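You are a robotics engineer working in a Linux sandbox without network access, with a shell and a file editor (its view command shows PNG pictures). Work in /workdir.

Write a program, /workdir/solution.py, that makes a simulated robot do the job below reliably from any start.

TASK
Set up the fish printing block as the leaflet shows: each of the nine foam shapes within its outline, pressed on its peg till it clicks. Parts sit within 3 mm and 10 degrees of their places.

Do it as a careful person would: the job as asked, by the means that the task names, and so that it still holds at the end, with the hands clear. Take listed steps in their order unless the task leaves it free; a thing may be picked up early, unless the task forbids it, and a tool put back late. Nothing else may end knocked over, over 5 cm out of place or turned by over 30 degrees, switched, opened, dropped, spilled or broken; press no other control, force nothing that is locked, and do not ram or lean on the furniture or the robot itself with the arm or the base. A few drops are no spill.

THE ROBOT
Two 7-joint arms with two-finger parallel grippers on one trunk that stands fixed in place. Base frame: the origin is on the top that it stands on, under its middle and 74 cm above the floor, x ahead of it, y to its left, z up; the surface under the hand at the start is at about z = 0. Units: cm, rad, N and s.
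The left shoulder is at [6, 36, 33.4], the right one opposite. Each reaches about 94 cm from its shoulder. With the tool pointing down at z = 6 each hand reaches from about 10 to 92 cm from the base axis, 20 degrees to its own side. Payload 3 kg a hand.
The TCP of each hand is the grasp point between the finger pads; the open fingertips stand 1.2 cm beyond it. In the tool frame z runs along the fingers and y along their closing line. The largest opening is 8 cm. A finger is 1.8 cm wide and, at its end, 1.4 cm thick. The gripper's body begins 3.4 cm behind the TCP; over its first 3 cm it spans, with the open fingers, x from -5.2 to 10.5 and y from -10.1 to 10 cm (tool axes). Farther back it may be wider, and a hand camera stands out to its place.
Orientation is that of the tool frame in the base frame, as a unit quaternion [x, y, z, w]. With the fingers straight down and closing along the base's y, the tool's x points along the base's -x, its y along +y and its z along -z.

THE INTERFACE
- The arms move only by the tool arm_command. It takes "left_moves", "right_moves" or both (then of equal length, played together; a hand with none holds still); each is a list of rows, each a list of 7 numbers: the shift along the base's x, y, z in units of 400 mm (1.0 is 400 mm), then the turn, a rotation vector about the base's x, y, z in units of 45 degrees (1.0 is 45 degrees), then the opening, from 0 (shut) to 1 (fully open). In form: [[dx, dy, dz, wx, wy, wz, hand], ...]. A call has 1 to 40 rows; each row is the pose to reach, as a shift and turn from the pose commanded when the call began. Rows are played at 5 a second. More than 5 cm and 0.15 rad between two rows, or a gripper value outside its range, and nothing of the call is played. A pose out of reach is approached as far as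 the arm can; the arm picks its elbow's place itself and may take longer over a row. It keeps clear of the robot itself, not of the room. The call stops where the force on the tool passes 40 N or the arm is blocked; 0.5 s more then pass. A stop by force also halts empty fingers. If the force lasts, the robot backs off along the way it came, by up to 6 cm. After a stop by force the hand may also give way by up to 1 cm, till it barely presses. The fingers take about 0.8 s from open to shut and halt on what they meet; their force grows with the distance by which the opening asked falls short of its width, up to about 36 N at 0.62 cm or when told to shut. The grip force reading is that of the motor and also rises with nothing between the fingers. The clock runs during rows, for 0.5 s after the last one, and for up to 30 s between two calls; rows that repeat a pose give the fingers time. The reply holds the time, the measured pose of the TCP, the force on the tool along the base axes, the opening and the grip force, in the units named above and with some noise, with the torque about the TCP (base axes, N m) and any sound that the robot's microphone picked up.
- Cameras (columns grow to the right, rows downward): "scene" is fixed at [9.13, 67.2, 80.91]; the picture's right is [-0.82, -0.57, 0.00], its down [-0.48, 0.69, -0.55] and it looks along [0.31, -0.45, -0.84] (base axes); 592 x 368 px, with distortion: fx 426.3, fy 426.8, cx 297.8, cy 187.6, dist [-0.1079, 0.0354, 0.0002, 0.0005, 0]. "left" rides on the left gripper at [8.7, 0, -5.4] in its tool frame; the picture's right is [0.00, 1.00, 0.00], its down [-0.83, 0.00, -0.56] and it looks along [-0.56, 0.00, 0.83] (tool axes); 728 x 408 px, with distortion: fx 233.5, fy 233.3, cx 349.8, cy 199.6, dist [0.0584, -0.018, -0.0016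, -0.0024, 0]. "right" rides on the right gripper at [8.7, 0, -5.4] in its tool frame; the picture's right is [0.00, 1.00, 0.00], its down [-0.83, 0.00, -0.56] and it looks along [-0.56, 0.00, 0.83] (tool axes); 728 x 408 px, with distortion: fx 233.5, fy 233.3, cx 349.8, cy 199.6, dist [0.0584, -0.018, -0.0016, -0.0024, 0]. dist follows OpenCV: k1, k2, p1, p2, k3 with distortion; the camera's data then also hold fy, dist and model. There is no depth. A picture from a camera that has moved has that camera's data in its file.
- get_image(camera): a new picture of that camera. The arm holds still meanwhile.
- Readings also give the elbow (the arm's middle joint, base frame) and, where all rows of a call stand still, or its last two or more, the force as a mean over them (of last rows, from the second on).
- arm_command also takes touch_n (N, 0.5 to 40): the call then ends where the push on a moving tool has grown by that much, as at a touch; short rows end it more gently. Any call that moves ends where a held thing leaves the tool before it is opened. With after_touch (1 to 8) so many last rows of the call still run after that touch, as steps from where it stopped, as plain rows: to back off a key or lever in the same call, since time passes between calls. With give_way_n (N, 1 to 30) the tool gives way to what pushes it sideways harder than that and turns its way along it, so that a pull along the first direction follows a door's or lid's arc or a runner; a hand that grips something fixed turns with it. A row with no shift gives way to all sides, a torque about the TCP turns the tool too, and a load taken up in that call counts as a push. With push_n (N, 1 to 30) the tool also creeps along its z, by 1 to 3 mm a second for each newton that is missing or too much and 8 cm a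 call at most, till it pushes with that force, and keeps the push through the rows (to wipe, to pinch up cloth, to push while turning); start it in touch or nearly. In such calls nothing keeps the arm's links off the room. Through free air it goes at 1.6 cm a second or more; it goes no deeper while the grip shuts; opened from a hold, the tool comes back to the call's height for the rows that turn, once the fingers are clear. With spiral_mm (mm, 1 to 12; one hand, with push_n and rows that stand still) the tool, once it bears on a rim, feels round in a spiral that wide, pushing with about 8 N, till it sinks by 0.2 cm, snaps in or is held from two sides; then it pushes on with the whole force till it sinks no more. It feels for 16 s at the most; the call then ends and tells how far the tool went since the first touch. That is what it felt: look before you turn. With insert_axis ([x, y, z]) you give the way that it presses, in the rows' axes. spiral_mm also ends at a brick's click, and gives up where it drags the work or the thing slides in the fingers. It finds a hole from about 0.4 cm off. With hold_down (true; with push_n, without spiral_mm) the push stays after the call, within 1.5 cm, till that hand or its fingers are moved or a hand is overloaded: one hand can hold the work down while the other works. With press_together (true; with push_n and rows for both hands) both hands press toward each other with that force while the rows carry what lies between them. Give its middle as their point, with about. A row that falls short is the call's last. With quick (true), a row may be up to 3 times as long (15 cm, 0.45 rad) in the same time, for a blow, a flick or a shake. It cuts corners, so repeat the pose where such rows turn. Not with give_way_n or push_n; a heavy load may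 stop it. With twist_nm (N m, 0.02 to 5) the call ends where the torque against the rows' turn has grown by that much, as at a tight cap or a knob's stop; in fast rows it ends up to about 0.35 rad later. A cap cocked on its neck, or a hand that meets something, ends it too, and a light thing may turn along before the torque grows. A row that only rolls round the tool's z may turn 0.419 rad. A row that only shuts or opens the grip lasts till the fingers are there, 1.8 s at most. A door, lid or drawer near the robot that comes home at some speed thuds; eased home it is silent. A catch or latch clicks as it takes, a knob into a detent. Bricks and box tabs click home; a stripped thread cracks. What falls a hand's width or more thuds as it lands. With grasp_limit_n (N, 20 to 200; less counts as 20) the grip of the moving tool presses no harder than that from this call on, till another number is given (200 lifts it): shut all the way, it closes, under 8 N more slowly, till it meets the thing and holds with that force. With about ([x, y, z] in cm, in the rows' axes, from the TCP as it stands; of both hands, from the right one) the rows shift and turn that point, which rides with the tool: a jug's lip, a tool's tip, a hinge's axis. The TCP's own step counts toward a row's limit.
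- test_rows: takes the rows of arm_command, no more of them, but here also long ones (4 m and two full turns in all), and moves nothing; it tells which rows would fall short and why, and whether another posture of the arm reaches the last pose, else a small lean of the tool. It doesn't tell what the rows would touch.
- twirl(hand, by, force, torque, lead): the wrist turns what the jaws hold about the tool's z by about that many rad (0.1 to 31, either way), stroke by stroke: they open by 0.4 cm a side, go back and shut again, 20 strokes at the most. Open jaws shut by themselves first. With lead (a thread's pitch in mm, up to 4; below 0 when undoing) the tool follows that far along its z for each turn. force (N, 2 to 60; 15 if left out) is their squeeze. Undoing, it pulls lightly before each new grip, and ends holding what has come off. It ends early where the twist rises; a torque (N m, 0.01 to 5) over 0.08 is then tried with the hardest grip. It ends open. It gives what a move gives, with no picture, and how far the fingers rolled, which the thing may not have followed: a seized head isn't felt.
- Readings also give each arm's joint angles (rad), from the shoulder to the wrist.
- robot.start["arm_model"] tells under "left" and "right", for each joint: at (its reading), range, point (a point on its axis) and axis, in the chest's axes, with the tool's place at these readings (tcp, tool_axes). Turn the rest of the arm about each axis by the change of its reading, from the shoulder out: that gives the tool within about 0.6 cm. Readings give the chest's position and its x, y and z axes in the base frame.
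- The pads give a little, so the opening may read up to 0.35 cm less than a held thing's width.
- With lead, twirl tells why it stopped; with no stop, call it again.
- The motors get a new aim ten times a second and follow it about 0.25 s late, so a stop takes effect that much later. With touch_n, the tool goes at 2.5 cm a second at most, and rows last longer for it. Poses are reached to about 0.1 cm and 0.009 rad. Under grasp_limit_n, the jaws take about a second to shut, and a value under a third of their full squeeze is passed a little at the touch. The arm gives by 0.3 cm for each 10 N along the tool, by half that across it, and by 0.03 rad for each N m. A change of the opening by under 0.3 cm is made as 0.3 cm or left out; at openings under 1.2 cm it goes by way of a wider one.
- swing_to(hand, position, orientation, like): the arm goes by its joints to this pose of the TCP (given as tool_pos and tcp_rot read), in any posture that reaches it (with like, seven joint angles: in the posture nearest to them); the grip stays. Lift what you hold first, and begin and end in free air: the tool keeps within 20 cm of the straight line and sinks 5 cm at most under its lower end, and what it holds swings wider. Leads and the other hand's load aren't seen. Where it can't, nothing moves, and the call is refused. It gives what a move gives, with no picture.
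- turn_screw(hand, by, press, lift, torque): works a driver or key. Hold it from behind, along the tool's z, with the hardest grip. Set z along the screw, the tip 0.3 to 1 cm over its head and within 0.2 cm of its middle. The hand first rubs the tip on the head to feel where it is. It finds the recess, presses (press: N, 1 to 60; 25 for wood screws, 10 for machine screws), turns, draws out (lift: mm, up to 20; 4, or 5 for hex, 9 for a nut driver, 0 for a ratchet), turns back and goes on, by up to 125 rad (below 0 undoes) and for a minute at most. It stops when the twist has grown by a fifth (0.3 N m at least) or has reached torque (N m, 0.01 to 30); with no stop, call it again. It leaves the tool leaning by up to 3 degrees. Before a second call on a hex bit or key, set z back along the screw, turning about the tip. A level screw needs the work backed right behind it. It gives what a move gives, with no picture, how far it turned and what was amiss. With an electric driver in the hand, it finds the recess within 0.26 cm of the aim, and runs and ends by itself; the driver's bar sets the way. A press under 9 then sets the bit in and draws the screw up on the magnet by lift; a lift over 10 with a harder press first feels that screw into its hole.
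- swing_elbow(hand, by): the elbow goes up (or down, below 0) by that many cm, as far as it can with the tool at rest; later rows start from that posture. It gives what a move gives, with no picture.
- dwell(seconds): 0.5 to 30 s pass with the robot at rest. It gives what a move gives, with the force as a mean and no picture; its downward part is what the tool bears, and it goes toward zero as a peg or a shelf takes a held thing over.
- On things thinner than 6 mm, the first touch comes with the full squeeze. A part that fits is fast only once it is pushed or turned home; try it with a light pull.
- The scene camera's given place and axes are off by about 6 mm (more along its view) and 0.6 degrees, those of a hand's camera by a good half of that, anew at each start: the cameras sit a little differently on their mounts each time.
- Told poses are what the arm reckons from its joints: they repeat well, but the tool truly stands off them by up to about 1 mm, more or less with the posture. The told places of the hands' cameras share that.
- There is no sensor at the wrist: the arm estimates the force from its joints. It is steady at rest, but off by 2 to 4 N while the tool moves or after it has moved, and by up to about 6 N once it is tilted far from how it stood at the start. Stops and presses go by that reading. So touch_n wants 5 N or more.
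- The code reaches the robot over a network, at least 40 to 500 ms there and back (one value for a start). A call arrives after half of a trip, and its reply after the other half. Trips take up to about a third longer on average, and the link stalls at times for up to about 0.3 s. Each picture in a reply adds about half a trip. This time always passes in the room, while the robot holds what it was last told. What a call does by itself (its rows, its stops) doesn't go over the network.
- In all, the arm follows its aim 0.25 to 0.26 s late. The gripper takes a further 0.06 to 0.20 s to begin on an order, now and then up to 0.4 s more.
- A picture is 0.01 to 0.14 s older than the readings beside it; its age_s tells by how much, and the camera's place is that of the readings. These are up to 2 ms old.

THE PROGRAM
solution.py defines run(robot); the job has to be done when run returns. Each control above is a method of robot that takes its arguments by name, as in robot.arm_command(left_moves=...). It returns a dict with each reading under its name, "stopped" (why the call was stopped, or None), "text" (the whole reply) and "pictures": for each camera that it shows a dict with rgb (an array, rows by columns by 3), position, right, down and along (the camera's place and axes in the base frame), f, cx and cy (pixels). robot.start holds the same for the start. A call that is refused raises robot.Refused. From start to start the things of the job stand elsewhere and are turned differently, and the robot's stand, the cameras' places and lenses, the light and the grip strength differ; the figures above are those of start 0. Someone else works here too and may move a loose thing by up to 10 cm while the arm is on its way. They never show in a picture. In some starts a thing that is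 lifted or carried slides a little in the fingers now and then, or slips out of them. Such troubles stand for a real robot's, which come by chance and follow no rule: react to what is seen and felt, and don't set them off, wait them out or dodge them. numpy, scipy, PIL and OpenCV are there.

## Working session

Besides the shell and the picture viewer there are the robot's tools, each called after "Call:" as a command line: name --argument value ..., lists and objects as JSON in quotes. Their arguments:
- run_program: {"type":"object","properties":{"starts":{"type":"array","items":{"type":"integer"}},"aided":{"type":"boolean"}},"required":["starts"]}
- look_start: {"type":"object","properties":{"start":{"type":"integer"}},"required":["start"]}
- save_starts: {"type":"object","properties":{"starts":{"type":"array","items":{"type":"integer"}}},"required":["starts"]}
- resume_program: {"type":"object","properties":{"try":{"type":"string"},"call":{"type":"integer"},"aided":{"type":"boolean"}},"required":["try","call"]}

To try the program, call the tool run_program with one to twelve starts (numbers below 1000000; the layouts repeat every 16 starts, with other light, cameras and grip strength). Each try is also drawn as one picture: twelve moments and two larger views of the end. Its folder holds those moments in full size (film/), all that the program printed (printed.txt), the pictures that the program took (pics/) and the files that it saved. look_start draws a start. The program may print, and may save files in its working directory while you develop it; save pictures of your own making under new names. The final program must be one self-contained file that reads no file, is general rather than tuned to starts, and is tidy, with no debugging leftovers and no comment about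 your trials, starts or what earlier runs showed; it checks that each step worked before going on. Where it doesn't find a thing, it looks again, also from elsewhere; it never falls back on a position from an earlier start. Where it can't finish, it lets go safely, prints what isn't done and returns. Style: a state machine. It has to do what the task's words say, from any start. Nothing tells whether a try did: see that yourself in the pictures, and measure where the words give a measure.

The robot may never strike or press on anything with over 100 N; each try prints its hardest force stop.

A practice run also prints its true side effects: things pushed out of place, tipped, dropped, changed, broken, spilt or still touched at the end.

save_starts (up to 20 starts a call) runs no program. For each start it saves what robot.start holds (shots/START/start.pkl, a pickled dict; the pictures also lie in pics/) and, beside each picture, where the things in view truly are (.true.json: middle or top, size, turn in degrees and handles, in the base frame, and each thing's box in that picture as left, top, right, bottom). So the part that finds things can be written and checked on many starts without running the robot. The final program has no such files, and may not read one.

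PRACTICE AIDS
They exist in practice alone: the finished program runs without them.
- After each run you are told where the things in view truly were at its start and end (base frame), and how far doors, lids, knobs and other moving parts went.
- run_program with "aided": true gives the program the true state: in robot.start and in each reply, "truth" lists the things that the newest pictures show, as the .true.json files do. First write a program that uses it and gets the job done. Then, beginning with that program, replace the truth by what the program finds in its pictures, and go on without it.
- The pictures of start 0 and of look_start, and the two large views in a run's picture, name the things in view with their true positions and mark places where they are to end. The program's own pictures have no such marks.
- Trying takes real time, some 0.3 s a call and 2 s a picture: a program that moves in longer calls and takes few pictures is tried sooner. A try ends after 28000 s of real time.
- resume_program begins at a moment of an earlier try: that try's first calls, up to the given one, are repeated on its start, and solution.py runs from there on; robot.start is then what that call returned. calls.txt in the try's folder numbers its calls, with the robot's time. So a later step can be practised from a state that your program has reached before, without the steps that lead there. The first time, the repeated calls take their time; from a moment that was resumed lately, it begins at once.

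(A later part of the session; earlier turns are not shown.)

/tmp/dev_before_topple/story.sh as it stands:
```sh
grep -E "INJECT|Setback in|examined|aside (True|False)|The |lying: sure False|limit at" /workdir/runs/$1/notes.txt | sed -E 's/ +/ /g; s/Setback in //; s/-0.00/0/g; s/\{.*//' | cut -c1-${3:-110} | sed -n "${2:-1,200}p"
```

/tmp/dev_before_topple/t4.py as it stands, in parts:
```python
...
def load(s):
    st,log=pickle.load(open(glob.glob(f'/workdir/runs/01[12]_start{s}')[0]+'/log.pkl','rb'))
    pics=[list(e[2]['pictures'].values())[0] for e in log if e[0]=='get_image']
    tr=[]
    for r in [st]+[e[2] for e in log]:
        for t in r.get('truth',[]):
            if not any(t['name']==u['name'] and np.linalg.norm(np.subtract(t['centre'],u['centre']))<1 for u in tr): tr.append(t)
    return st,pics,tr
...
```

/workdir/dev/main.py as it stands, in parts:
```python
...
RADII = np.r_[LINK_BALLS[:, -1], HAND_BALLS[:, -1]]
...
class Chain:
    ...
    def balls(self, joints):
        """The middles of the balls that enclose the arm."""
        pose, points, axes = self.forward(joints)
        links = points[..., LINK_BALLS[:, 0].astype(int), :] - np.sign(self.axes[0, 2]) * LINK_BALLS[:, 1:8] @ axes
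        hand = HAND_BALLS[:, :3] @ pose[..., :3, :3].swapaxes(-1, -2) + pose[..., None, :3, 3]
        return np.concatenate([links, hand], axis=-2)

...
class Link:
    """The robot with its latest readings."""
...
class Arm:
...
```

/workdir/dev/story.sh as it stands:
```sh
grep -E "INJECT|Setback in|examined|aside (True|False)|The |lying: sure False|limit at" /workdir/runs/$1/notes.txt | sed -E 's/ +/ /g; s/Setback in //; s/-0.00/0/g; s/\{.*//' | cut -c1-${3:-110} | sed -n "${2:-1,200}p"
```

View /workdir/runs/026_start47/film.png

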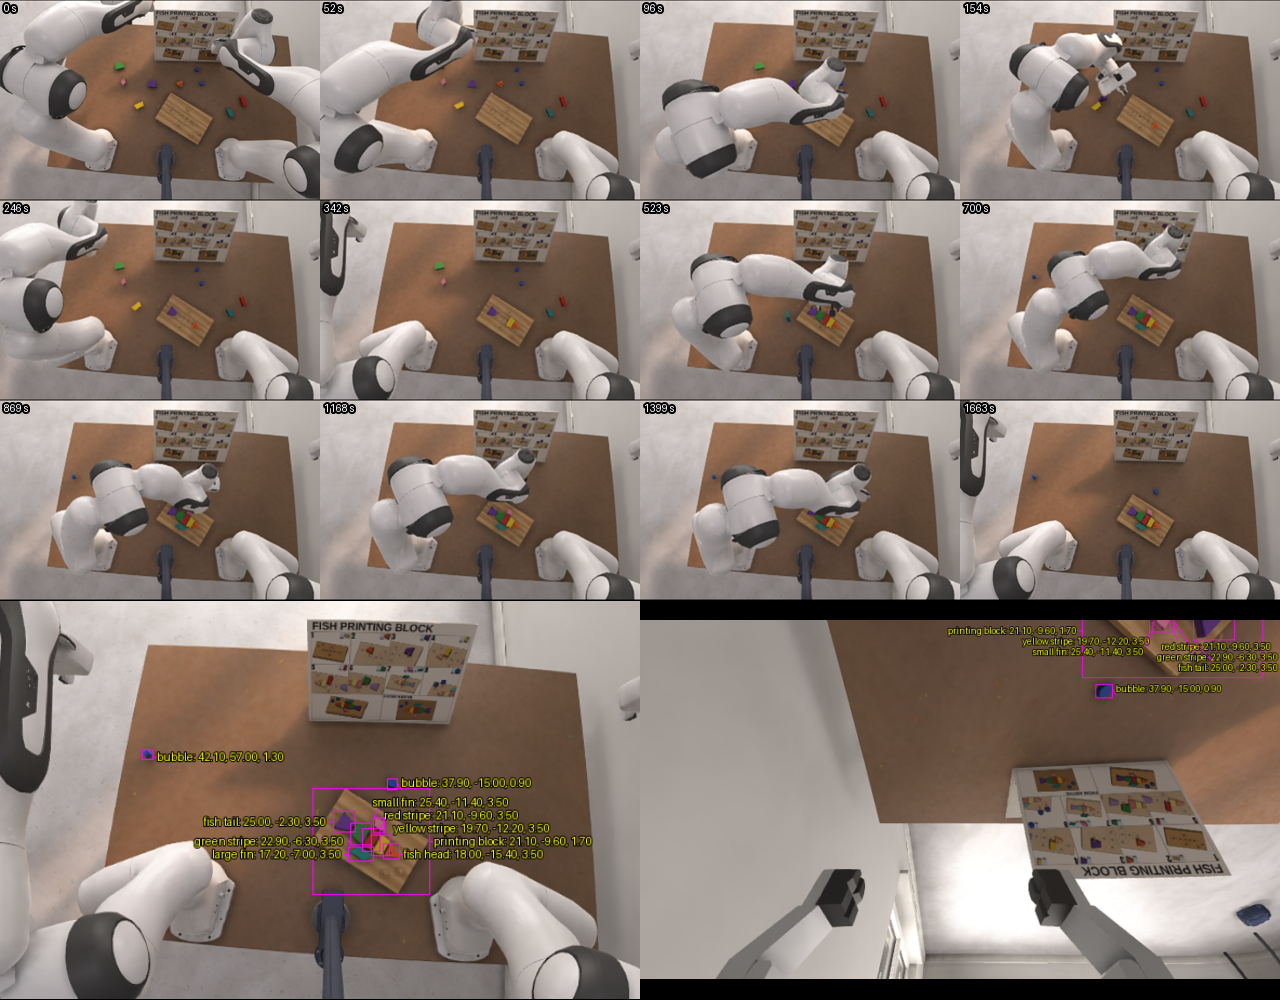

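```bash
cd /workdir/dev; cat > w7.py <<'EOF'
from data import *
class Rr: pass
for d in sorted(glob.glob('/workdir/runs/01[5-9]*')+glob.glob('/workdir/runs/02[016]*')):
    try: start,log=pickle.load(open(d+'/log.pkl','rb'))
    except Exception: continue
    r=Rr(); r.start=start; L=m.Link(r); arms={h:m.Arm(L,h) for h in('left','right')}
    lo=np.full(3,999.); hi=-lo; lo0=None
    for n,k,r in [(0,0,start)]+log:
        if isinstance(r,str) or 't' not in r: continue
        for h,a in arms.items():
            b=a.chain.balls(np.array(r[h+'_joint angles'])); lo=np.minimum(lo,(b-m.RADII[:,None]).min(0)); hi=np.maximum(hi,(b+m.RADII[:,None]).max(0))
        if lo0 is None: lo0,hi0=lo,hi
    print(d[-11:],'x %.0f..%.0f y %.0f..%.0f z..%.0f'%(lo[0],hi[0],lo[1],hi[1],hi[2]),'| start x %.0f..%.0f y %.0f..%.0f'%(lo0[0],hi0[0],lo0[1],hi0[1]),'| scene',np.array(start['pictures']['scene']['position']).round(), arms['left'].chain.shoulder[:2])
EOF
python w7.py; cat u10.py
```

```text
/015_start2 x -17..70 y -62..62 z..80 | start x -5..61 y -49..49 | scene [ 9. 71. 74.] [ 6. 36.]
/015_start3 x -17..70 y -62..62 z..80 | start x -3..70 y -49..49 | scene [  7.  -0. 107.] [ 5.98 36.  ]
/015_start4 x -17..73 y -62..65 z..80 | start x -6..65 y -54..49 | scene [ -5.  -3. 105.] [ 6.01 36.  ]
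/015_start5 x -17..70 y -62..62 z..80 | start x -7..62 y -48..49 | scene [10. 70. 66.] [ 6.   36.02]
/016_start4 x -17..74 y -62..62 z..80 | start x -6..65 y -54..49 | scene [ -5.  -3. 105.] [ 6.01 36.  ]
/016_start5 x -17..70 y -62..62 z..80 | start x -7..62 y -48..49 | scene [10. 70. 66.] [ 6.   36.02]
017_start10 x -17..71 y -62..62 z..82 | start x -3..71 y -49..49 | scene [ -6.   2. 106.] [ 5.98 36.  ]
017_start15 x -17..72 y -71..62 z..80 | start x -4..72 y -49..49 | scene [  5. -70.  76.] [ 6.   36.01]
/017_start6 x -17..70 y -62..62 z..80 | start x -8..70 y -49..49 | scene [ 13.  -3. 102.] [ 6. 36.]
/017_start7 x -17..72 y -62..62 z..80 | start x -6..61 y -49..49 | scene [ -1.  21. 101.] [ 6. 36.]
/017_start8 x -17..71 y -65..62 z..80 | start x -4..67 y -49..48 | scene [-7. 27. 94.] [ 6. 36.]
/017_start9 x -17..77 y -62..62 z..80 | start x -12..77 y -55..48 | scene [ 12.  -2. 103.] [ 6. 36.]
019_start34 x -17..71 y -62..62 z..80 | start x -7..70 y -49..49 | scene [ 4. 68. 81.] [ 6.01 35.98]
019_start35 x -17..70 y -62..62 z..80 | start x -3..70 y -49..49 | scene [ 5. 74. 66.] [ 5.98 35.99]
019_start36 x -17..75 y -62..62 z..80 | start x -3..75 y -52..49 | scene [  3.  -1. 107.] [ 6.01 36.  ]
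019_start37 x -17..70 y -62..62 z..80 | start x -6..68 y -49..49 | scene [ 14.   2. 104.] [ 6.01 35.99]
019_start38 x -17..66 y -62..62 z..80 | start x -3..66 y -51..49 | scene [-13.  -7. 137.] [ 6.02 35.99]
019_start39 x -17..73 y -62..62 z..80 | start x -6..68 y -49..49 | scene [-9.  1. 89.] [ 6.01 36.  ]
019_start40 x -17..71 y -66..62 z..80 | start x -4..69 y -49..49 | scene [-4. 29. 94.] [ 6.01 36.  ]
019_start41 x -20..64 y -62..62 z..80 | start x -10..64 y -50..48 | scene [17. 56. 69.] [ 6.   36.01]
019_start43 x -17..71 y -63..62 z..80 | start x -11..63 y -52..48 | scene [-13.  24.  97.] [ 5.99 35.99]
019_start44 x -17..76 y -62..62 z..80 | start x -7..72 y -49..49 | scene [  8. -69.  68.] [ 6.   35.99]
019_start45 x -17..68 y -62..71 z..80 | start x -3..64 y -49..49 | scene [ -5.  -1. 110.] [ 5.99 36.  ]
019_start46 x -17..76 y -62..62 z..80 | start x -6..76 y -49..56 | scene [ 7. 73. 70.] [ 5.99 36.  ]
020_start41 x -17..70 y -62..62 z..81 | start x -10..64 y -50..48 | scene [17. 56. 69.] [ 6.   36.01]
020_start50 x -17..72 y -62..62 z..81 | start x -4..67 y -49..49 | scene [-10.   0.  89.] [ 6.   36.01]
020_start51 x -17..72 y -62..62 z..81 | start x -5..62 y -49..49 | scene [ 12.  -6. 110.] [ 6.   35.99]
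020_start52 x -17..74 y -62..62 z..80 | start x -3..71 y -49..49 | scene [ -7.  -2. 104.] [ 6.   35.99]
020_start53 x -17..76 y -69..62 z..81 | start x -4..65 y -49..50 | scene [  7. -63.  75.] [ 6.01 36.  ]
020_start54 x -17..72 y -62..62 z..81 | start x -3..72 y -49..49 | scene [-10.  -0.  88.] [ 6.01 35.99]
021_start50 x -17..73 y -62..63 z..81 | start x -4..67 y -49..49 | scene [-10.   0.  89.] [ 6.   36.01]
021_start51 x -17..74 y -62..62 z..81 | start x -5..62 y -49..49 | scene [ 12.  -6. 110.] [ 6.   35.99]
021_start53 x -17..73 y -62..63 z..81 | start x -4..65 y -49..50 | scene [  7. -63.  75.] [ 6.01 36.  ]
026_start47 x -17..73 y -87..76 z..81 | start x -6..73 y -49..49 | scene [  8.   3. 106.] [ 6.02 36.  ]
026_start49 x -17..68 y -62..62 z..80 | start x -4..66 y -49..49 | scene [ 10.   0. 108.] [ 6.   36.01]
026_start53 x -18..77 y -80..62 z..110 | start x -4..65 y -49..50 | scene [  7. -63.  75.] [ 6.01 36.  ]
import pickle,numpy as np,sys,glob
np.set_printoptions(precision=2,suppress=True,linewidth=220)
import main as m
class R: pass
rows=[]
for run in sorted(glob.glob('/workdir/runs/01[3-9]*/log.pkl')+glob.glob('/workdir/runs/0[2-9]*/log.pkl')):
    s,l=pickle.load(open(run,'rb'))
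    if 'arm_model' not in s: continue
    r0=R(); r0.start=s; link=m.Link(r0); arms={h:m.Arm(link,h) for h in ('left','right')}
    seen=set()
    for i,(n,k,r) in enumerate(l):
        if n=='swing_to' and 'like' in k:
            a=arms[k['hand']]; o=arms['left' if a.side=='right' else 'right']
            key=tuple(np.round(k['like'],1))
            if key not in seen: rows.append(dict(refused=isinstance(r,str),run=run[14:25],i=i,side=a.side,start=a.joints,like=np.array(k['like']),other=o.joints,end=None if isinstance(r,str) else np.array(r[a.side+'_joint angles']),pos=np.array(k['position']),chain=a.chain,ochain=o.chain))
            seen.add(key)
        if not isinstance(r,str): link.readings.update(r)
pickle.dump(rows,open('swings.pkl','wb'))
def pairs(x,n=3):
    b=x['chain'].balls(x['like']); f=np.vstack([x['ochain'].balls(x['other']),m.STAND_BALLS[:,:3],b[:9]]); rf=np.r_[m.RADII,m.STAND_BALLS[:,3],m.RADII[:9]]
    d=np.linalg.norm(b[:,None]-f,axis=2)-m.RADII[:,None]-rf; d[:9]=99; d[:17,-9:]=99
    return [(int(i),int(j),float(round(d[i,j],1))) for i,j in zip(*np.unravel_index(np.argsort(d.ravel())[:n],d.shape))]
print(len(m.RADII))
for x in sorted(rows,key=lambda x:pairs(x)[0][2]):
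    if x['refused'] or pairs(x)[0][2]<3.2: print('REF' if x['refused'] else 'ok ',x['run'],x['i'],x['side'][0],x['pos'].round(),x['like'],pairs(x),'' if x['refused'] else np.abs(x['end']-x['like']).max().round(2))
```

```bash
cd /workdir/dev; sed -i "s/if x\['refused'\] or pairs(x)\[0\]\[2\]<3.2:/if (x['refused'] or pairs(x)[0][2]<2.0):/" u10.py; python u10.py > /tmp/u10.txt; wc -l /tmp/u10.txt; grep REF /tmp/u10.txt | awk '{k=$2" "$5$6$7$8; if(c[$2]++<9) print}' | cut -c1-190; echo; grep "^ok" /tmp/u10.txt | head -24 | cut -c1-190
```

```text
148 /tmp/u10.txt
REF 022_start50 44 r [-3. -0. 27.] [ 1.56 -0.48  0.26  2.71  0.15  0.91  1.69] [(20, 49, -6.2), (19, 50, -5.2), (37, 46, -5.0)] 
REF 022_start50 41 r [-1.  4. 27.] [ 0.3  -1.31  1.21  2.5   1.13  1.57  1.68] [(17, 51, -6.1), (17, 52, -4.8), (25, 47, -3.5)] 
REF 022_start50 45 r [-8.  0. 38.] [ 1.4  -0.74  0.48  2.6   0.4   1.03  1.18] [(20, 52, -5.5), (19, 53, -5.0), (20, 51, -4.2)] 
REF 022_start50 35 r [ 3.  6. 27.] [ 1.64 -0.3  -0.    2.57 -0.    0.88 -3.07] [(16, 51, -5.3), (16, 52, -3.9), (16, 50, -3.2)] 
REF 022_start50 43 r [-8.  1. 38.] [ 0.73 -1.11  0.84  2.58  1.1   1.41  0.42] [(20, 51, -5.3), (20, 52, -4.5), (37, 49, -3.6)] 
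REF 022_start50 52 r [-3.  3. 36.] [ 1.49 -0.69  0.16  2.77  0.92  0.83 -0.34] [(32, 51, -5.2), (30, 50, -3.5), (37, 48, -3.4)] 
REF 022_start50 89 l [ 0. -5. 38.] [ 0.46 -1.34  1.    2.51  0.95  1.34  1.51] [(19, 53, -4.6), (18, 54, -4.3), (19, 52, -3.4)] 
REF 022_start50 54 r [-3.  4. 40.] [ 1.43 -0.75  0.25  2.73  0.91  0.77 -0.46] [(32, 52, -4.3), (32, 51, -3.1), (30, 51, -2.8)] 
REF 022_start50 75 l [-2. -6. 36.] [ 1.98 -0.61 -0.07  2.8   1.59  0.08 -1.01] [(31, 50, -4.3), (28, 49, -3.3), (31, 51, -3.2)] 
REF 021_start53 318 r [26. 31. 12.] [ 2.08  0.85 -0.76  1.96 -2.71  0.73  0.31] [(11, 50, -2.8), (11, 51, -2.3), (11, 49, -1.1)] 
REF 015_start4/ 42 l [ 28. -28.  12.] [ 1.24  0.64 -0.    1.71  0.    0.78 -0.41] [(16, 6, -0.9), (14, 6, 5.6), (16, 5, 5.8)] 
REF 015_start4/ 198 r [30. 32. 12.] [ 1.23  0.79 -0.    1.45  0.    0.9  -3.17] [(16, 6, -0.8), (14, 6, 3.5), (16, 5, 4.5)] 
REF 015_start4/ 203 r [31. 33. 12.] [ 1.23  0.82 -0.    1.39  0.    0.93 -0.03] [(16, 6, -0.8), (14, 6, 3.1), (16, 5, 4.3)] 
REF 015_start4/ 34 l [ 28. -29.  12.] [ 1.08  0.69  0.2   1.65 -0.17  0.82 -1.87] [(16, 6, -0.6), (16, 5, 6.0), (14, 6, 6.2)] 
REF 015_start4/ 38 l [ 28. -29.  12.] [ 1.08  0.69  0.2   1.65 -0.17  0.82  1.27] [(16, 6, -0.6), (16, 5, 6.0), (34, 2, 6.0)] 
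REF 015_start5/ 687 r [31. 31. 12.] [ 1.22  0.76  0.    1.51 -0.    0.88  0.35] [(16, 6, -0.2), (14, 6, 4.4), (16, 5, 5.4)] 
REF 019_start36 33 l [ 27. -29.  12.] [ 0.89  0.73  0.43  1.64 -0.38  0.85 -1.79] [(16, 6, 0.5), (18, 6, 7.0), (16, 5, 7.1)] 
REF 017_start6/ 297 l [ 26. -26.  12.] [ 1.09  0.59  0.19  1.83 -0.15  0.74 -2.63] [(16, 6, 0.7), (22, 2, 5.2), (32, 3, 5.3)] 
REF 019_start36 47 l [ 27. -29.  12.] [ 0.89  0.73  0.42  1.64 -0.37  0.85  1.35] [(16, 6, 0.7), (34, 2, 6.2), (34, 3, 6.5)] 
REF 019_start38 234 l [ 25. -26.  12.] [ 1.09  0.58  0.19  1.84 -0.15  0.74 -2.66] [(16, 6, 0.7), (22, 2, 5.1), (32, 3, 5.2)] 
REF 017_start6/ 103 r [14. 26. 12.] [ 0.53  0.83  0.87  1.89 -0.    0.73  1.44] [(34, 3, 0.8), (16, 6, 1.9), (35, 6, 3.0)] 
REF 017_start6/ 284 l [ 25. -26.  12.] [ 1.09  0.58  0.19  1.84 -0.15  0.74  0.48] [(16, 6, 0.8), (23, 2, 5.1), (31, 3, 5.2)] 
REF 017_start6/ 59 r [14. 26. 12.] [ 0.66  0.72  0.77  1.92 -0.19  0.7  -1.48] [(16, 6, 0.9), (36, 6, 1.3), (19, 6, 1.6)] 
REF 017_start6/ 73 r [14. 25. 12.] [ 0.66  0.61  0.72  2.12 -1.12  0.38  0.89] [(19, 6, 0.9), (18, 6, 1.8), (36, 6, 1.9)] 
REF 019_start43 113 r [27. 25. 12.] [ 1.17  0.58  0.08  1.83 -0.06  0.74 -2.18] [(16, 6, 0.9), (18, 6, 7.2), (19, 6, 7.4)] 
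REF 017_start6/ 310 l [ 25. -25.  12.] [ 1.1   0.57  0.18  1.86 -0.15  0.73 -0.57] [(16, 6, 1.0), (18, 6, 5.4), (19, 6, 5.6)] 
REF 016_start4/ 138 r [17. 23. 12.] [ 0.89  0.54  0.44  1.98  0.17  0.76 -1.94] [(16, 6, 1.1), (36, 6, 4.5), (21, 2, 5.5)] 
REF 026_start47 422 l [ 13. -18.  12.] [ 1.24  0.34  0.19  2.25 -0.12  0.56  1.02] [(18, 6, 1.3), (19, 6, 1.6), (21, 2, 2.7)] 
REF 026_start47 443 l [ 13. -18.  12.] [ 1.24  0.34  0.19  2.25 -0.12  0.56 -2.47] [(18, 6, 1.3), (19, 6, 1.7), (14, 49, 3.2)] 
REF 026_start47 462 l [ 13. -18.  12.] [ 1.24  0.34  0.19  2.25 -0.12  0.56 -2.12] [(18, 6, 1.3), (19, 6, 1.7), (24, 2, 2.7)] 
REF 026_start47 481 l [ 13. -18.  12.] [ 1.24  0.34  0.19  2.25 -0.12  0.56 -1.77] [(18, 6, 1.3), (19, 6, 1.7), (22, 2, 2.8)] 
REF 026_start47 502 l [ 13. -18.  12.] [ 1.24  0.34  0.19  2.25 -0.12  0.56 -1.42] [(18, 6, 1.3), (19, 6, 1.7), (14, 49, 3.2)] 
REF 026_start47 522 l [ 13. -18.  12.] [ 1.24  0.34  0.19  2.25 -0.12  0.56 -1.07] [(18, 6, 1.3), (19, 6, 1.6), (14, 49, 3.2)] 
REF 026_start47 543 l [ 13. -18.  12.] [ 1.24  0.34  0.19  2.25 -0.12  0.56 -0.73] [(18, 6, 1.3), (19, 6, 1.6), (14, 49, 3.2)] 
REF 026_start47 563 l [ 13. -18.  12.] [ 1.24  0.34  0.19  2.25 -0.12  0.56  1.37] [(18, 6, 1.3), (19, 6, 1.6), (23, 2, 2.8)] 
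REF 026_start47 582 l [ 13. -18.  12.] [ 1.24  0.34  0.19  2.25 -0.12  0.56 -0.38] [(18, 6, 1.3), (19, 6, 1.6), (14, 49, 3.2)] 
REF 026_start53 540 l [11.  6. 12.] [-0.8   0.44  1.94  2.97 -0.91  0.52  0.  ] [(37, 39, 2.8), (37, 40, 4.5), (36, 45, 4.9)] 
REF 026_start53 115 r [ 25. -35.  14.] [ 0.47  0.18  0.35  2.83 -0.74  1.55 -0.05] [(24, 57, 3.3), (22, 57, 3.3), (22, 56, 4.1)] 
REF 017_start6/ 88 l [15. 26. 12.] [-0.47 -0.27  1.08  2.97  0.48  1.27 -0.1 ] [(34, 58, 3.5), (34, 61, 3.9), (37, 56, 4.1)] 
REF 019_start38 59 l [15. 26. 12.] [ 0.11 -0.15  0.43  2.98  0.3   1.2   0.03] [(34, 58, 3.5), (37, 56, 4.2), (37, 57, 4.3)] 
REF 020_start54 71 l [15. 26. 12.] [-0.43 -0.25  1.04  2.97  0.45  1.26 -0.09] [(34, 58, 3.6), (34, 61, 3.9), (37, 56, 4.2)] 
REF 017_start15 127 r [ 34. -42.  12.] [-2.26  1.01  1.64  2.95 -1.38  1.04 -1.39] [(17, 61, 5.4), (18, 61, 11.6), (19, 61, 11.7)] 
REF 017_start15 128 r [ 37. -37.  15.] [-2.18  0.89  1.83  2.95 -1.29  0.88 -1.25] [(17, 61, 5.5), (32, 61, 11.9), (17, 60, 12.0)] 
REF 015_start4/ 223 l [41. 15. 14.] [ 0.86 -0.02 -0.48  2.8  -0.98  0.06 -2.21] [(17, 59, 14.3), (17, 60, 16.8), (17, 58, 17.9)] 
REF 015_start4/ 219 l [34.  5. 14.] [ 1.19  0.01 -0.49  2.76 -0.99  0.07 -2.16] [(17, 59, 15.6), (17, 60, 18.3), (22, 40, 19.1)] 
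REF 026_start53 570 r [ 49. -49.  95.] [-0.04  0.04  0.13  1.34 -2.3   2.   -0.47] [(10, 54, 27.7), (10, 53, 28.1), (10, 52, 28.9)] 

ok  022_start50 83 l [ 3. -2. 32.] [ 1.59 -0.69 -0.    2.87  0.64  0.6   0.99] [(34, 49, -3.3), (34, 50, -1.7), (34, 48, -0.2)] 0.03
ok  022_start50 92 l [ 5. -2. 26.] [ 1.44 -0.38  0.14  2.67  0.15  0.9  -1.82] [(16, 51, -3.1), (16, 50, -2.1), (16, 52, -1.6)] 0.04
ok  022_start50 40 r [ 2.  3. 50.] [ 0.82 -0.88  0.53  2.37  0.63  1.33 -0.52] [(24, 53, -3.0), (22, 53, -2.5), (32, 54, -2.1)] 0.02
ok  022_start50 87 l [-2.  3. 35.] [ 0.88 -1.04  0.76  2.67  0.71  1.36  1.17] [(28, 49, -3.0), (37, 48, -2.4), (20, 51, -1.8)] 0.01
ok  022_start50 50 r [ 6. -6. 30.] [ 1.22 -0.72  0.31  2.74  0.23  1.27  0.42] [(24, 48, -2.2), (32, 49, -1.3), (22, 48, -1.3)] 0.0
ok  022_start50 57 r [ 4.  2. 29.] [ 1.69 -0.63  0.05  2.93  1.76  0.19 -1.27] [(24, 48, -2.2), (22, 48, -1.7), (22, 49, -1.2)] 0.06
ok  020_start52 339 l [28. -5. 31.] [-0.89 -0.99  1.37  2.02  1.09  2.06  0.22] [(10, 51, -2.1), (10, 50, -1.2), (10, 52, -1.1)] 0.07
ok  022_start50 94 l [ 7. -2. 29.] [ 1.51 -0.41  0.06  2.6  -0.08  1.03 -2.05] [(16, 51, -2.1), (16, 52, -1.9), (16, 50, -0.3)] 0.01
ok  022_start50 90 l [ 1. -0. 35.] [ 1.27 -0.67  0.37  2.62  0.35  1.11 -0.95] [(25, 49, -1.8), (37, 48, -1.6), (25, 50, -0.9)] 0.01
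ok  017_start7/ 164 l [ 11. -14.  12.] [ 2.16  0.33 -0.65  2.37  0.38  0.54  1.42] [(14, 49, -1.7), (14, 50, -0.7), (14, 48, -0.3)] 0.04
ok  019_start39 115 l [ 11. -14.  12.] [ 2.15  0.32 -0.65  2.37  0.38  0.54  1.42] [(14, 49, -1.7), (14, 50, -0.7), (14, 48, -0.3)] 0.02
ok  020_start54 403 l [10. -9. 12.] [ 0.46  0.25  0.97  2.55 -0.45  0.49 -2.9 ] [(16, 47, -1.6), (16, 48, -0.7), (16, 46, -0.5)] 0.01
ok  017_start6/ 371 l [10. -9. 12.] [ 0.47  0.26  0.95  2.54 -0.46  0.49 -2.89] [(16, 47, -1.5), (16, 48, -0.5), (16, 46, -0.5)] 0.03
ok  019_start38 286 l [10. -9. 12.] [ 0.47  0.26  0.96  2.54 -0.46  0.49 -2.9 ] [(16, 47, -1.5), (16, 48, -0.6), (16, 46, -0.4)] 0.02
ok  022_start50 77 l [ 6. -3. 31.] [ 1.85 -0.59 -0.03  2.87  1.78 -0.04 -1.07] [(23, 49, -1.0), (23, 48, -0.8), (31, 49, -0.7)] 0.07
ok  017_start7/ 114 l [15.  1. 12.] [ 0.16 -0.17  1.25  2.83  0.42  0.39 -2.03] [(16, 47, -0.6), (16, 48, 0.2), (16, 46, 0.4)] 0.03
ok  022_start50 56 r [ 5. -1. 28.] [ 1.22 -0.72  0.24  2.95  1.03  0.83 -0.41] [(24, 48, -0.4), (22, 48, 0.4), (24, 49, 0.5)] 0.01
ok  015_start5/ 692 r [31. 31. 12.] [ 1.22  0.76  0.    1.51 -0.    0.88 -2.79] [(16, 6, -0.2), (14, 6, 4.4), (16, 5, 5.4)] 0.05
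ok  015_start3/ 316 l [ 30. -40.  12.] [ 1.06  1.16  0.44  0.85 -0.43  1.2  -0.87] [(16, 6, -0.1), (14, 6, 1.9), (16, 5, 3.0)] 0.02
ok  020_start51 598 r [20.  3. 13.] [ 0.66  0.5   0.86  2.25 -0.93  1.52 -0.22] [(16, 47, 0.0), (16, 46, 0.2), (16, 48, 1.5)] 0.02
ok  015_start5/ 701 r [31. 31. 12.] [ 1.21  0.76  0.    1.51 -0.    0.87 -2.75] [(16, 6, 0.2), (14, 6, 4.7), (16, 5, 5.8)] 0.03
ok  015_start5/ 793 r [30. 29. 12.] [ 1.21  0.72  0.    1.59 -0.    0.84 -2.67] [(16, 6, 0.2), (14, 6, 5.3), (16, 5, 6.2)] 0.06
ok  013_start2/ 66 r [26. 32. 12.] [1.05 0.75 0.22 1.56 0.2  0.83 1.5 ] [(16, 6, 0.3), (34, 3, 5.0), (34, 2, 5.9)] 0.02
ok  015_start5/ 772 r [31. 29. 12.] [ 1.21  0.72  0.    1.59 -0.    0.84  0.52] [(16, 6, 0.4), (14, 6, 5.5), (16, 5, 6.4)] 0.02
```

```bash
cd /workdir/dev; sh story.sh 026_start49 1,70 120; echo; sh story.sh 026_start53 1,80 120
```

```text
INJECT shove [-6.3 -0.4]
 66.8 s pull_block: the block has not come along
 80.7 s The block is pulled by [3. 0.] at [20.9 2.3]
 111.8 s head: left aside False at [ 40.7 -19.3 0.1] grip 0.0 leans 0 0
 155.9 s tail: right aside True at [18.2 28.7 0.1] grip 2.7 leans 0.35 0.35
 170.1 s grasp: the arm fell short
 181.3 s tail: right aside True at [18.3 28.7 0.1] grip 2.7 leans 0.35 0.35
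 190.5 s grasp: the arm fell short
 200.9 s tail: right aside True at [18.2 28.7 0.1] grip 2.7 leans 0.35 0.35
 209.9 s grasp: the arm fell short
 220.3 s tail: right aside True at [18.2 28.7 0.1] grip 2.7 leans 0.35 0.35
INJECT side tail [31. 31. 12.]
 257.1 s carry: injected drop
 292.6 s examined: views 4 share 0.92 at [36.69 35.06 2.01] tilt 90 low 0.07
 292.6 s tail: right aside False at [36.1 35.7 2. ] grip 0.0 leans 0 9.00
 331.9 s examined: views 4 share 0.89 at [36.69 35.09 1.99] tilt 91 low 0.05
 331.9 s tail: right aside False at [36.1 35.8 2. ] grip 0.0 leans 0 9.00
 346.5 s tail: right aside False at [35.6 37. 0.1] grip 0.0 leans 0 0
 383.0 s yellow stripe: right aside True at [46.1 11.3 0.1] grip 2.0 leans 0 0
 404.2 s yellow stripe: right aside False at [38.2 11.9 0.1] grip 0.0 leans 0.00 0
 441.9 s red stripe: left aside False at [ 37.6 -28.9 0.1] grip 0.0 leans 0 0
INJECT side red stripe [38. 13. 15.]
 479.5 s carry: injected drop
 489.6 s red stripe: right aside True at [33.1 23.6 0.1] grip 0.5 leans 0 0
 502.5 s lying: sure False share 0.79 socket 1.00
 525.1 s examined: views 4 share 0.67 at [33.21 23.57 0.92] tilt 178 low 0.01
 525.1 s red stripe: right aside True at [33.2 23.6 1.8] grip 21.6 leans 0 0
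 571.5 s examined: views 4 share 0.72 at [38.01 15.09 0.92] tilt 179 low 0.04
 571.5 s red stripe: right aside True at [38. 15.1 1.8] grip 9.3 leans -0.90 0.35
 625.5 s examined: views 4 share 0.82 at [37.38 15.66 1.32] tilt 90 low 0.11
 625.5 s red stripe: right aside False at [38. 15.1 1.3] grip 0.0 leans 0 9.00
 641.0 s red stripe: right aside False at [37.3 15.9 0.1] grip 0.0 leans 0 0
 643.0 s lying: sure False share 0.35 socket 0.00
 667.5 s examined: views 4 share 0.78 at [37.49 15.72 1.26] tilt 90 low 0.06
 667.5 s red stripe: right aside False at [38.1 15.1 1.3] grip 0.0 leans 0 9.00
 682.0 s red stripe: right aside False at [38.5 14.6 0.1] grip 0.0 leans 0 0
 716.1 s green stripe: right aside False at [37.9 25.8 0.1] grip 0.0 leans 0 0
 758.3 s small fin: right aside False at [16.5 19.9 0.1] grip 0.0 leans 0 0
INJECT side small fin [ 47. -16. 14.]
 794.0 s carry: injected drop
 804.3 s small fin: right aside False at [ 49. -11.8 0.1] grip 0.0 leans 0 0
 807.8 s lying: sure False share 0.27 socket 0.00
 824.7 s examined: views 4 share 0.82 at [ 48.56 -11.84 1.33] tilt 91 low 0.11
 824.7 s small fin: left aside True at [ 49.2 -12.4 1.3] grip 5.3 leans -0.90 0.20
 873.2 s examined: views 4 share 0.87 at [ 40.98 -24.52 1.25] tilt 91 low -0.04
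 873.2 s small fin: left aside False at [ 41.8 -24.5 1.3] grip 0.0 leans 0 9.00
 893.4 s small fin: left aside False at [ 42.1 -24.4 0.1] grip 0.0 leans 0 0
 931.0 s large fin: left aside True at [ 26.6 -36.7 0.1] grip 1.7 leans -0.30 -0.30
 953.2 s large fin: left aside False at [ 41. -27.1 0.1] grip 0.0 leans 0.00 0
 991.4 s bubble: left aside False at [ 36.4 -13.6 0.1] grip 0.0 leans 0 0
1027.2 s bubble: left aside False at [38.6 -1.6 0.1] grip 0.0 leans 0 0
INJECT side bubble [ 33. -28. 13.]
1060.5 s carry: injected drop
1070.8 s bubble: left aside False at [ 42. -13.3 0.1] grip 0.0 leans 0 0
1076.0 s lying: sure False share 0.88 socket 1.00
1095.1 s examined: views 4 share 0.80 at [ 41.93 -13.19 0.73] tilt 178 low -0.16
1095.1 s bubble: left aside True at [ 41.9 -13.2 1.8] grip 8.8 leans 0.35 -0.90
1137.3 s examined: views 4 share 0.90 at [ 40.34 -11.91 1.22] tilt 89 low -0.11
1137.3 s bubble: left aside False at [ 40.4 -12.8 1.2] grip 0.0 leans 0 9.00
1154.2 s bubble: left aside False at [ 40.5 -13.4 0.1] grip 0.0 leans 0 0
 658 arm_c l t 1194.2 [13.78, -6.79, 5.54] F [0.0, 0.5, 0.7] op 0.0 0.3 

INJECT shove [-6.9 0.7]
 92.7 s The block is pulled by [3. 0.] at [18.7 10.1]
 125.0 s head: left aside True at [ 49.4 -19.4 0.1] grip 1.6 leans 0 0
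 153.2 s head: right aside False at [41.1 -6.1 -0. ] grip 0.5 leans 0 0
 207.6 s tail: right aside False at [46.7 14.1 0.1] grip 0.0 leans 0 0
 230.5 s carry: no free way
 247.5 s tail: right aside False at [29. -9. 0.1] grip 0.5 leans 0 0
 257.9 s grasp: the arm fell short
 273.1 s tail: right aside False at [29. -8.9 0.1] grip 0.5 leans 0 0
 316.7 s yellow stripe: right aside False at [46.4 30.4 0.1] grip 0.0 leans 0 0
 362.4 s red stripe: right aside False at [ 37.6 -19.4 0.1] grip 0.0 leans 0 0
 369.3 s lying: sure False share 0.55 socket 0.00
 387.6 s examined: views 4 share 0.78 at [ 37.54 -19.52 0.93] tilt 2 low 0.01
 387.6 s red stripe: right aside False at [ 37.5 -19.5 0.1] grip 0.0 leans 0.00 0
 405.3 s carry: stopped in row 3 (right hand): the held thing left the tool; the commanded pose is now the measured one
 419.2 s red stripe: right aside False at [ 37.8 -19.4 0.1] grip 0.0 leans 0 0
INJECT side red stripe [ 20. -35. 13.]
 450.1 s carry: injected drop
 462.4 s red stripe: left aside False at [ 28.3 -31.8 0.1] grip 0.0 leans 0 0
 474.4 s lying: sure False share 0.89 socket 1.00
 496.4 s examined: views 4 share 0.67 at [ 28.23 -31.61 0.81] tilt 179 low -0.06
 496.4 s red stripe: right aside True at [ 28.2 -31.6 1.7] grip 8.7 leans -0.90 0.35
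 520.9 s carry: stopped (right hand): the held thing left the tool; the commanded pose is now the measured one
 534.5 s red stripe: left aside False at [ 32.3 -24. 0.1] grip 0.0 leans 0 0
 543.5 s The red stripe is no longer where it was.
 562.3 s examined: views 4 share 0.80 at [ 34.03 -24.89 2.74] tilt 90 low -0.06
 562.3 s red stripe: left aside False at [ 34.8 -25.2 2.8] grip 0.0 leans 0 9.00
 576.6 s red stripe: left aside False at [ 36.7 -25.8 -0. ] grip 0.0 leans 0 0
 613.6 s green stripe: right aside False at [30.1 29.9 -0. ] grip 0.0 leans 0 0
 664.7 s small fin: right aside False at [38.6 29.1 0.1] grip 0.0 leans 0 0
INJECT side small fin [31. -1. 13.]
 694.8 s carry: injected drop
 707.4 s small fin: right aside False at [ 33.4 -10.6 0.1] grip 0.0 leans 0 0
 714.5 s lying: sure False share 0.72 socket 1.00
 732.3 s examined: views 4 share 0.88 at [ 33.25 -10.53 0.92] tilt 179 low 0.05
 732.3 s small fin: right aside True at [ 33.2 -10.5 1.8] grip 10.5 leans 0.35 -0.90
 776.8 s examined: views 4 share 0.91 at [ 31.91 -12.3 1.31] tilt 89 low 0.03
 776.8 s small fin: left aside False at [ 32.6 -11.8 1.4] grip 0.0 leans 0 9.00
 797.7 s small fin: left aside False at [ 31.7 -12.6 -0. ] grip 0.0 leans 0 0
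 800.5 s lying: sure False share 0.36 socket 0.00
 818.8 s examined: views 4 share 0.80 at [ 31.87 -12.26 1.25] tilt 89 low -0.06
 818.8 s small fin: left aside False at [ 32.6 -11.8 1.2] grip 0.0 leans 0 9.00
 833.4 s small fin: left aside False at [ 32.9 -11.5 -0. ] grip 0.0 leans 0 0
 868.9 s large fin: right aside False at [ 41.2 -33.3 -0. ] grip 0.0 leans 0 0
 922.5 s bubble: left aside False at [ 21.9 -17.2 -0. ] grip 0.0 leans 0 0
 970.9 s carry: stopped in row 3 (left hand): the held thing left the tool; the commanded pose is now the measured one
 988.6 s bubble: left aside False at [ 22. -17.3 0.1] grip 0.0 leans 0 0
1040.9 s carry: stopped (left hand): the held thing left the tool; the commanded pose is now the measured one
1060.2 s bubble: left aside False at [ 25.6 -15.7 0.1] grip 0.0 leans 0 0
1142.2 s bubble: right aside False at [ 50.7 -27.7 -0. ] grip 0.0 leans 0 0
INJECT side bubble [46. 31. 16.]
1192.8 s carry: injected drop
1206.0 s bubble: left aside True at [17.8 32. 0.1] grip 4.3 leans -0.90 -0.90
1221.8 s grasp: the arm fell short
1236.1 s bubble: left aside True at [17.8 32. 0.1] grip 4.3 leans -0.90 -0.90
1252.1 s grasp: the arm fell short
1267.8 s bubble: left aside True at [17.8 32. 0.1] grip 4.3 leans -0.90 -0.90
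1296.6 s bubble: right aside False at [41.1 27. -0. ] grip 0.0 leans 0 0
```

```bash
cd /workdir; ls; ls dev | head -100; wc -l dev/p*.py; cat dev/scenario.json
```

```text
dev
pics
runs
shots
solution.py
start0
__pycache__
align.pkl
ba.pkl
ba.py
ba2.py
be.py
bh.py
build.sh
cam0.py
col.py
d.py
data.py
devsol.sh
e.py
ed.py
ex.py
exam.pkl
exlib.py
fallback_018.py
final.sh
he.py
held.pkl
held2.pkl
inject.py
lint.py
main.py
mkalign.py
mkex.py
mkheld.py
mosaic.py
ne.py
old
p1_model.py
p2_vision.py
p3_arm.py
p4_plan.py
p5_job.py
peg.py
rec.py
replay.py
scenario.json
show.py
slides.py
story.sh
swings.pkl
t1.py
t10.py
t11.py
t12.py
t13.py
t14.py
t15.py
t16.py
t17.py
t18.py
t19.py
t2.py
t20.py
t21.py
t22.py
t3.py
t4.py
t5.py
t6.py
t7.py
t8.py
t9.py
u1.py
u10.py
u2.py
u3.py
u4.py
u5.py
u6.py
u7.py
u8.py
u9.py
v1.py
v2.py
v3.py
v4.py
v5.py
w1.py
w2.py
w3.py
w4.py
w5.py
w6.py
w7.py
wrapper.py
   247 dev/p1_model.py
   430 dev/p2_vision.py
   261 dev/p3_arm.py
   493 dev/p4_plan.py
   626 dev/p5_job.py
    20 dev/peg.py
  2077 total
{"kinds":["side"],"n":4,"places":[3,5,6,7,8,1],"shove":true}
```

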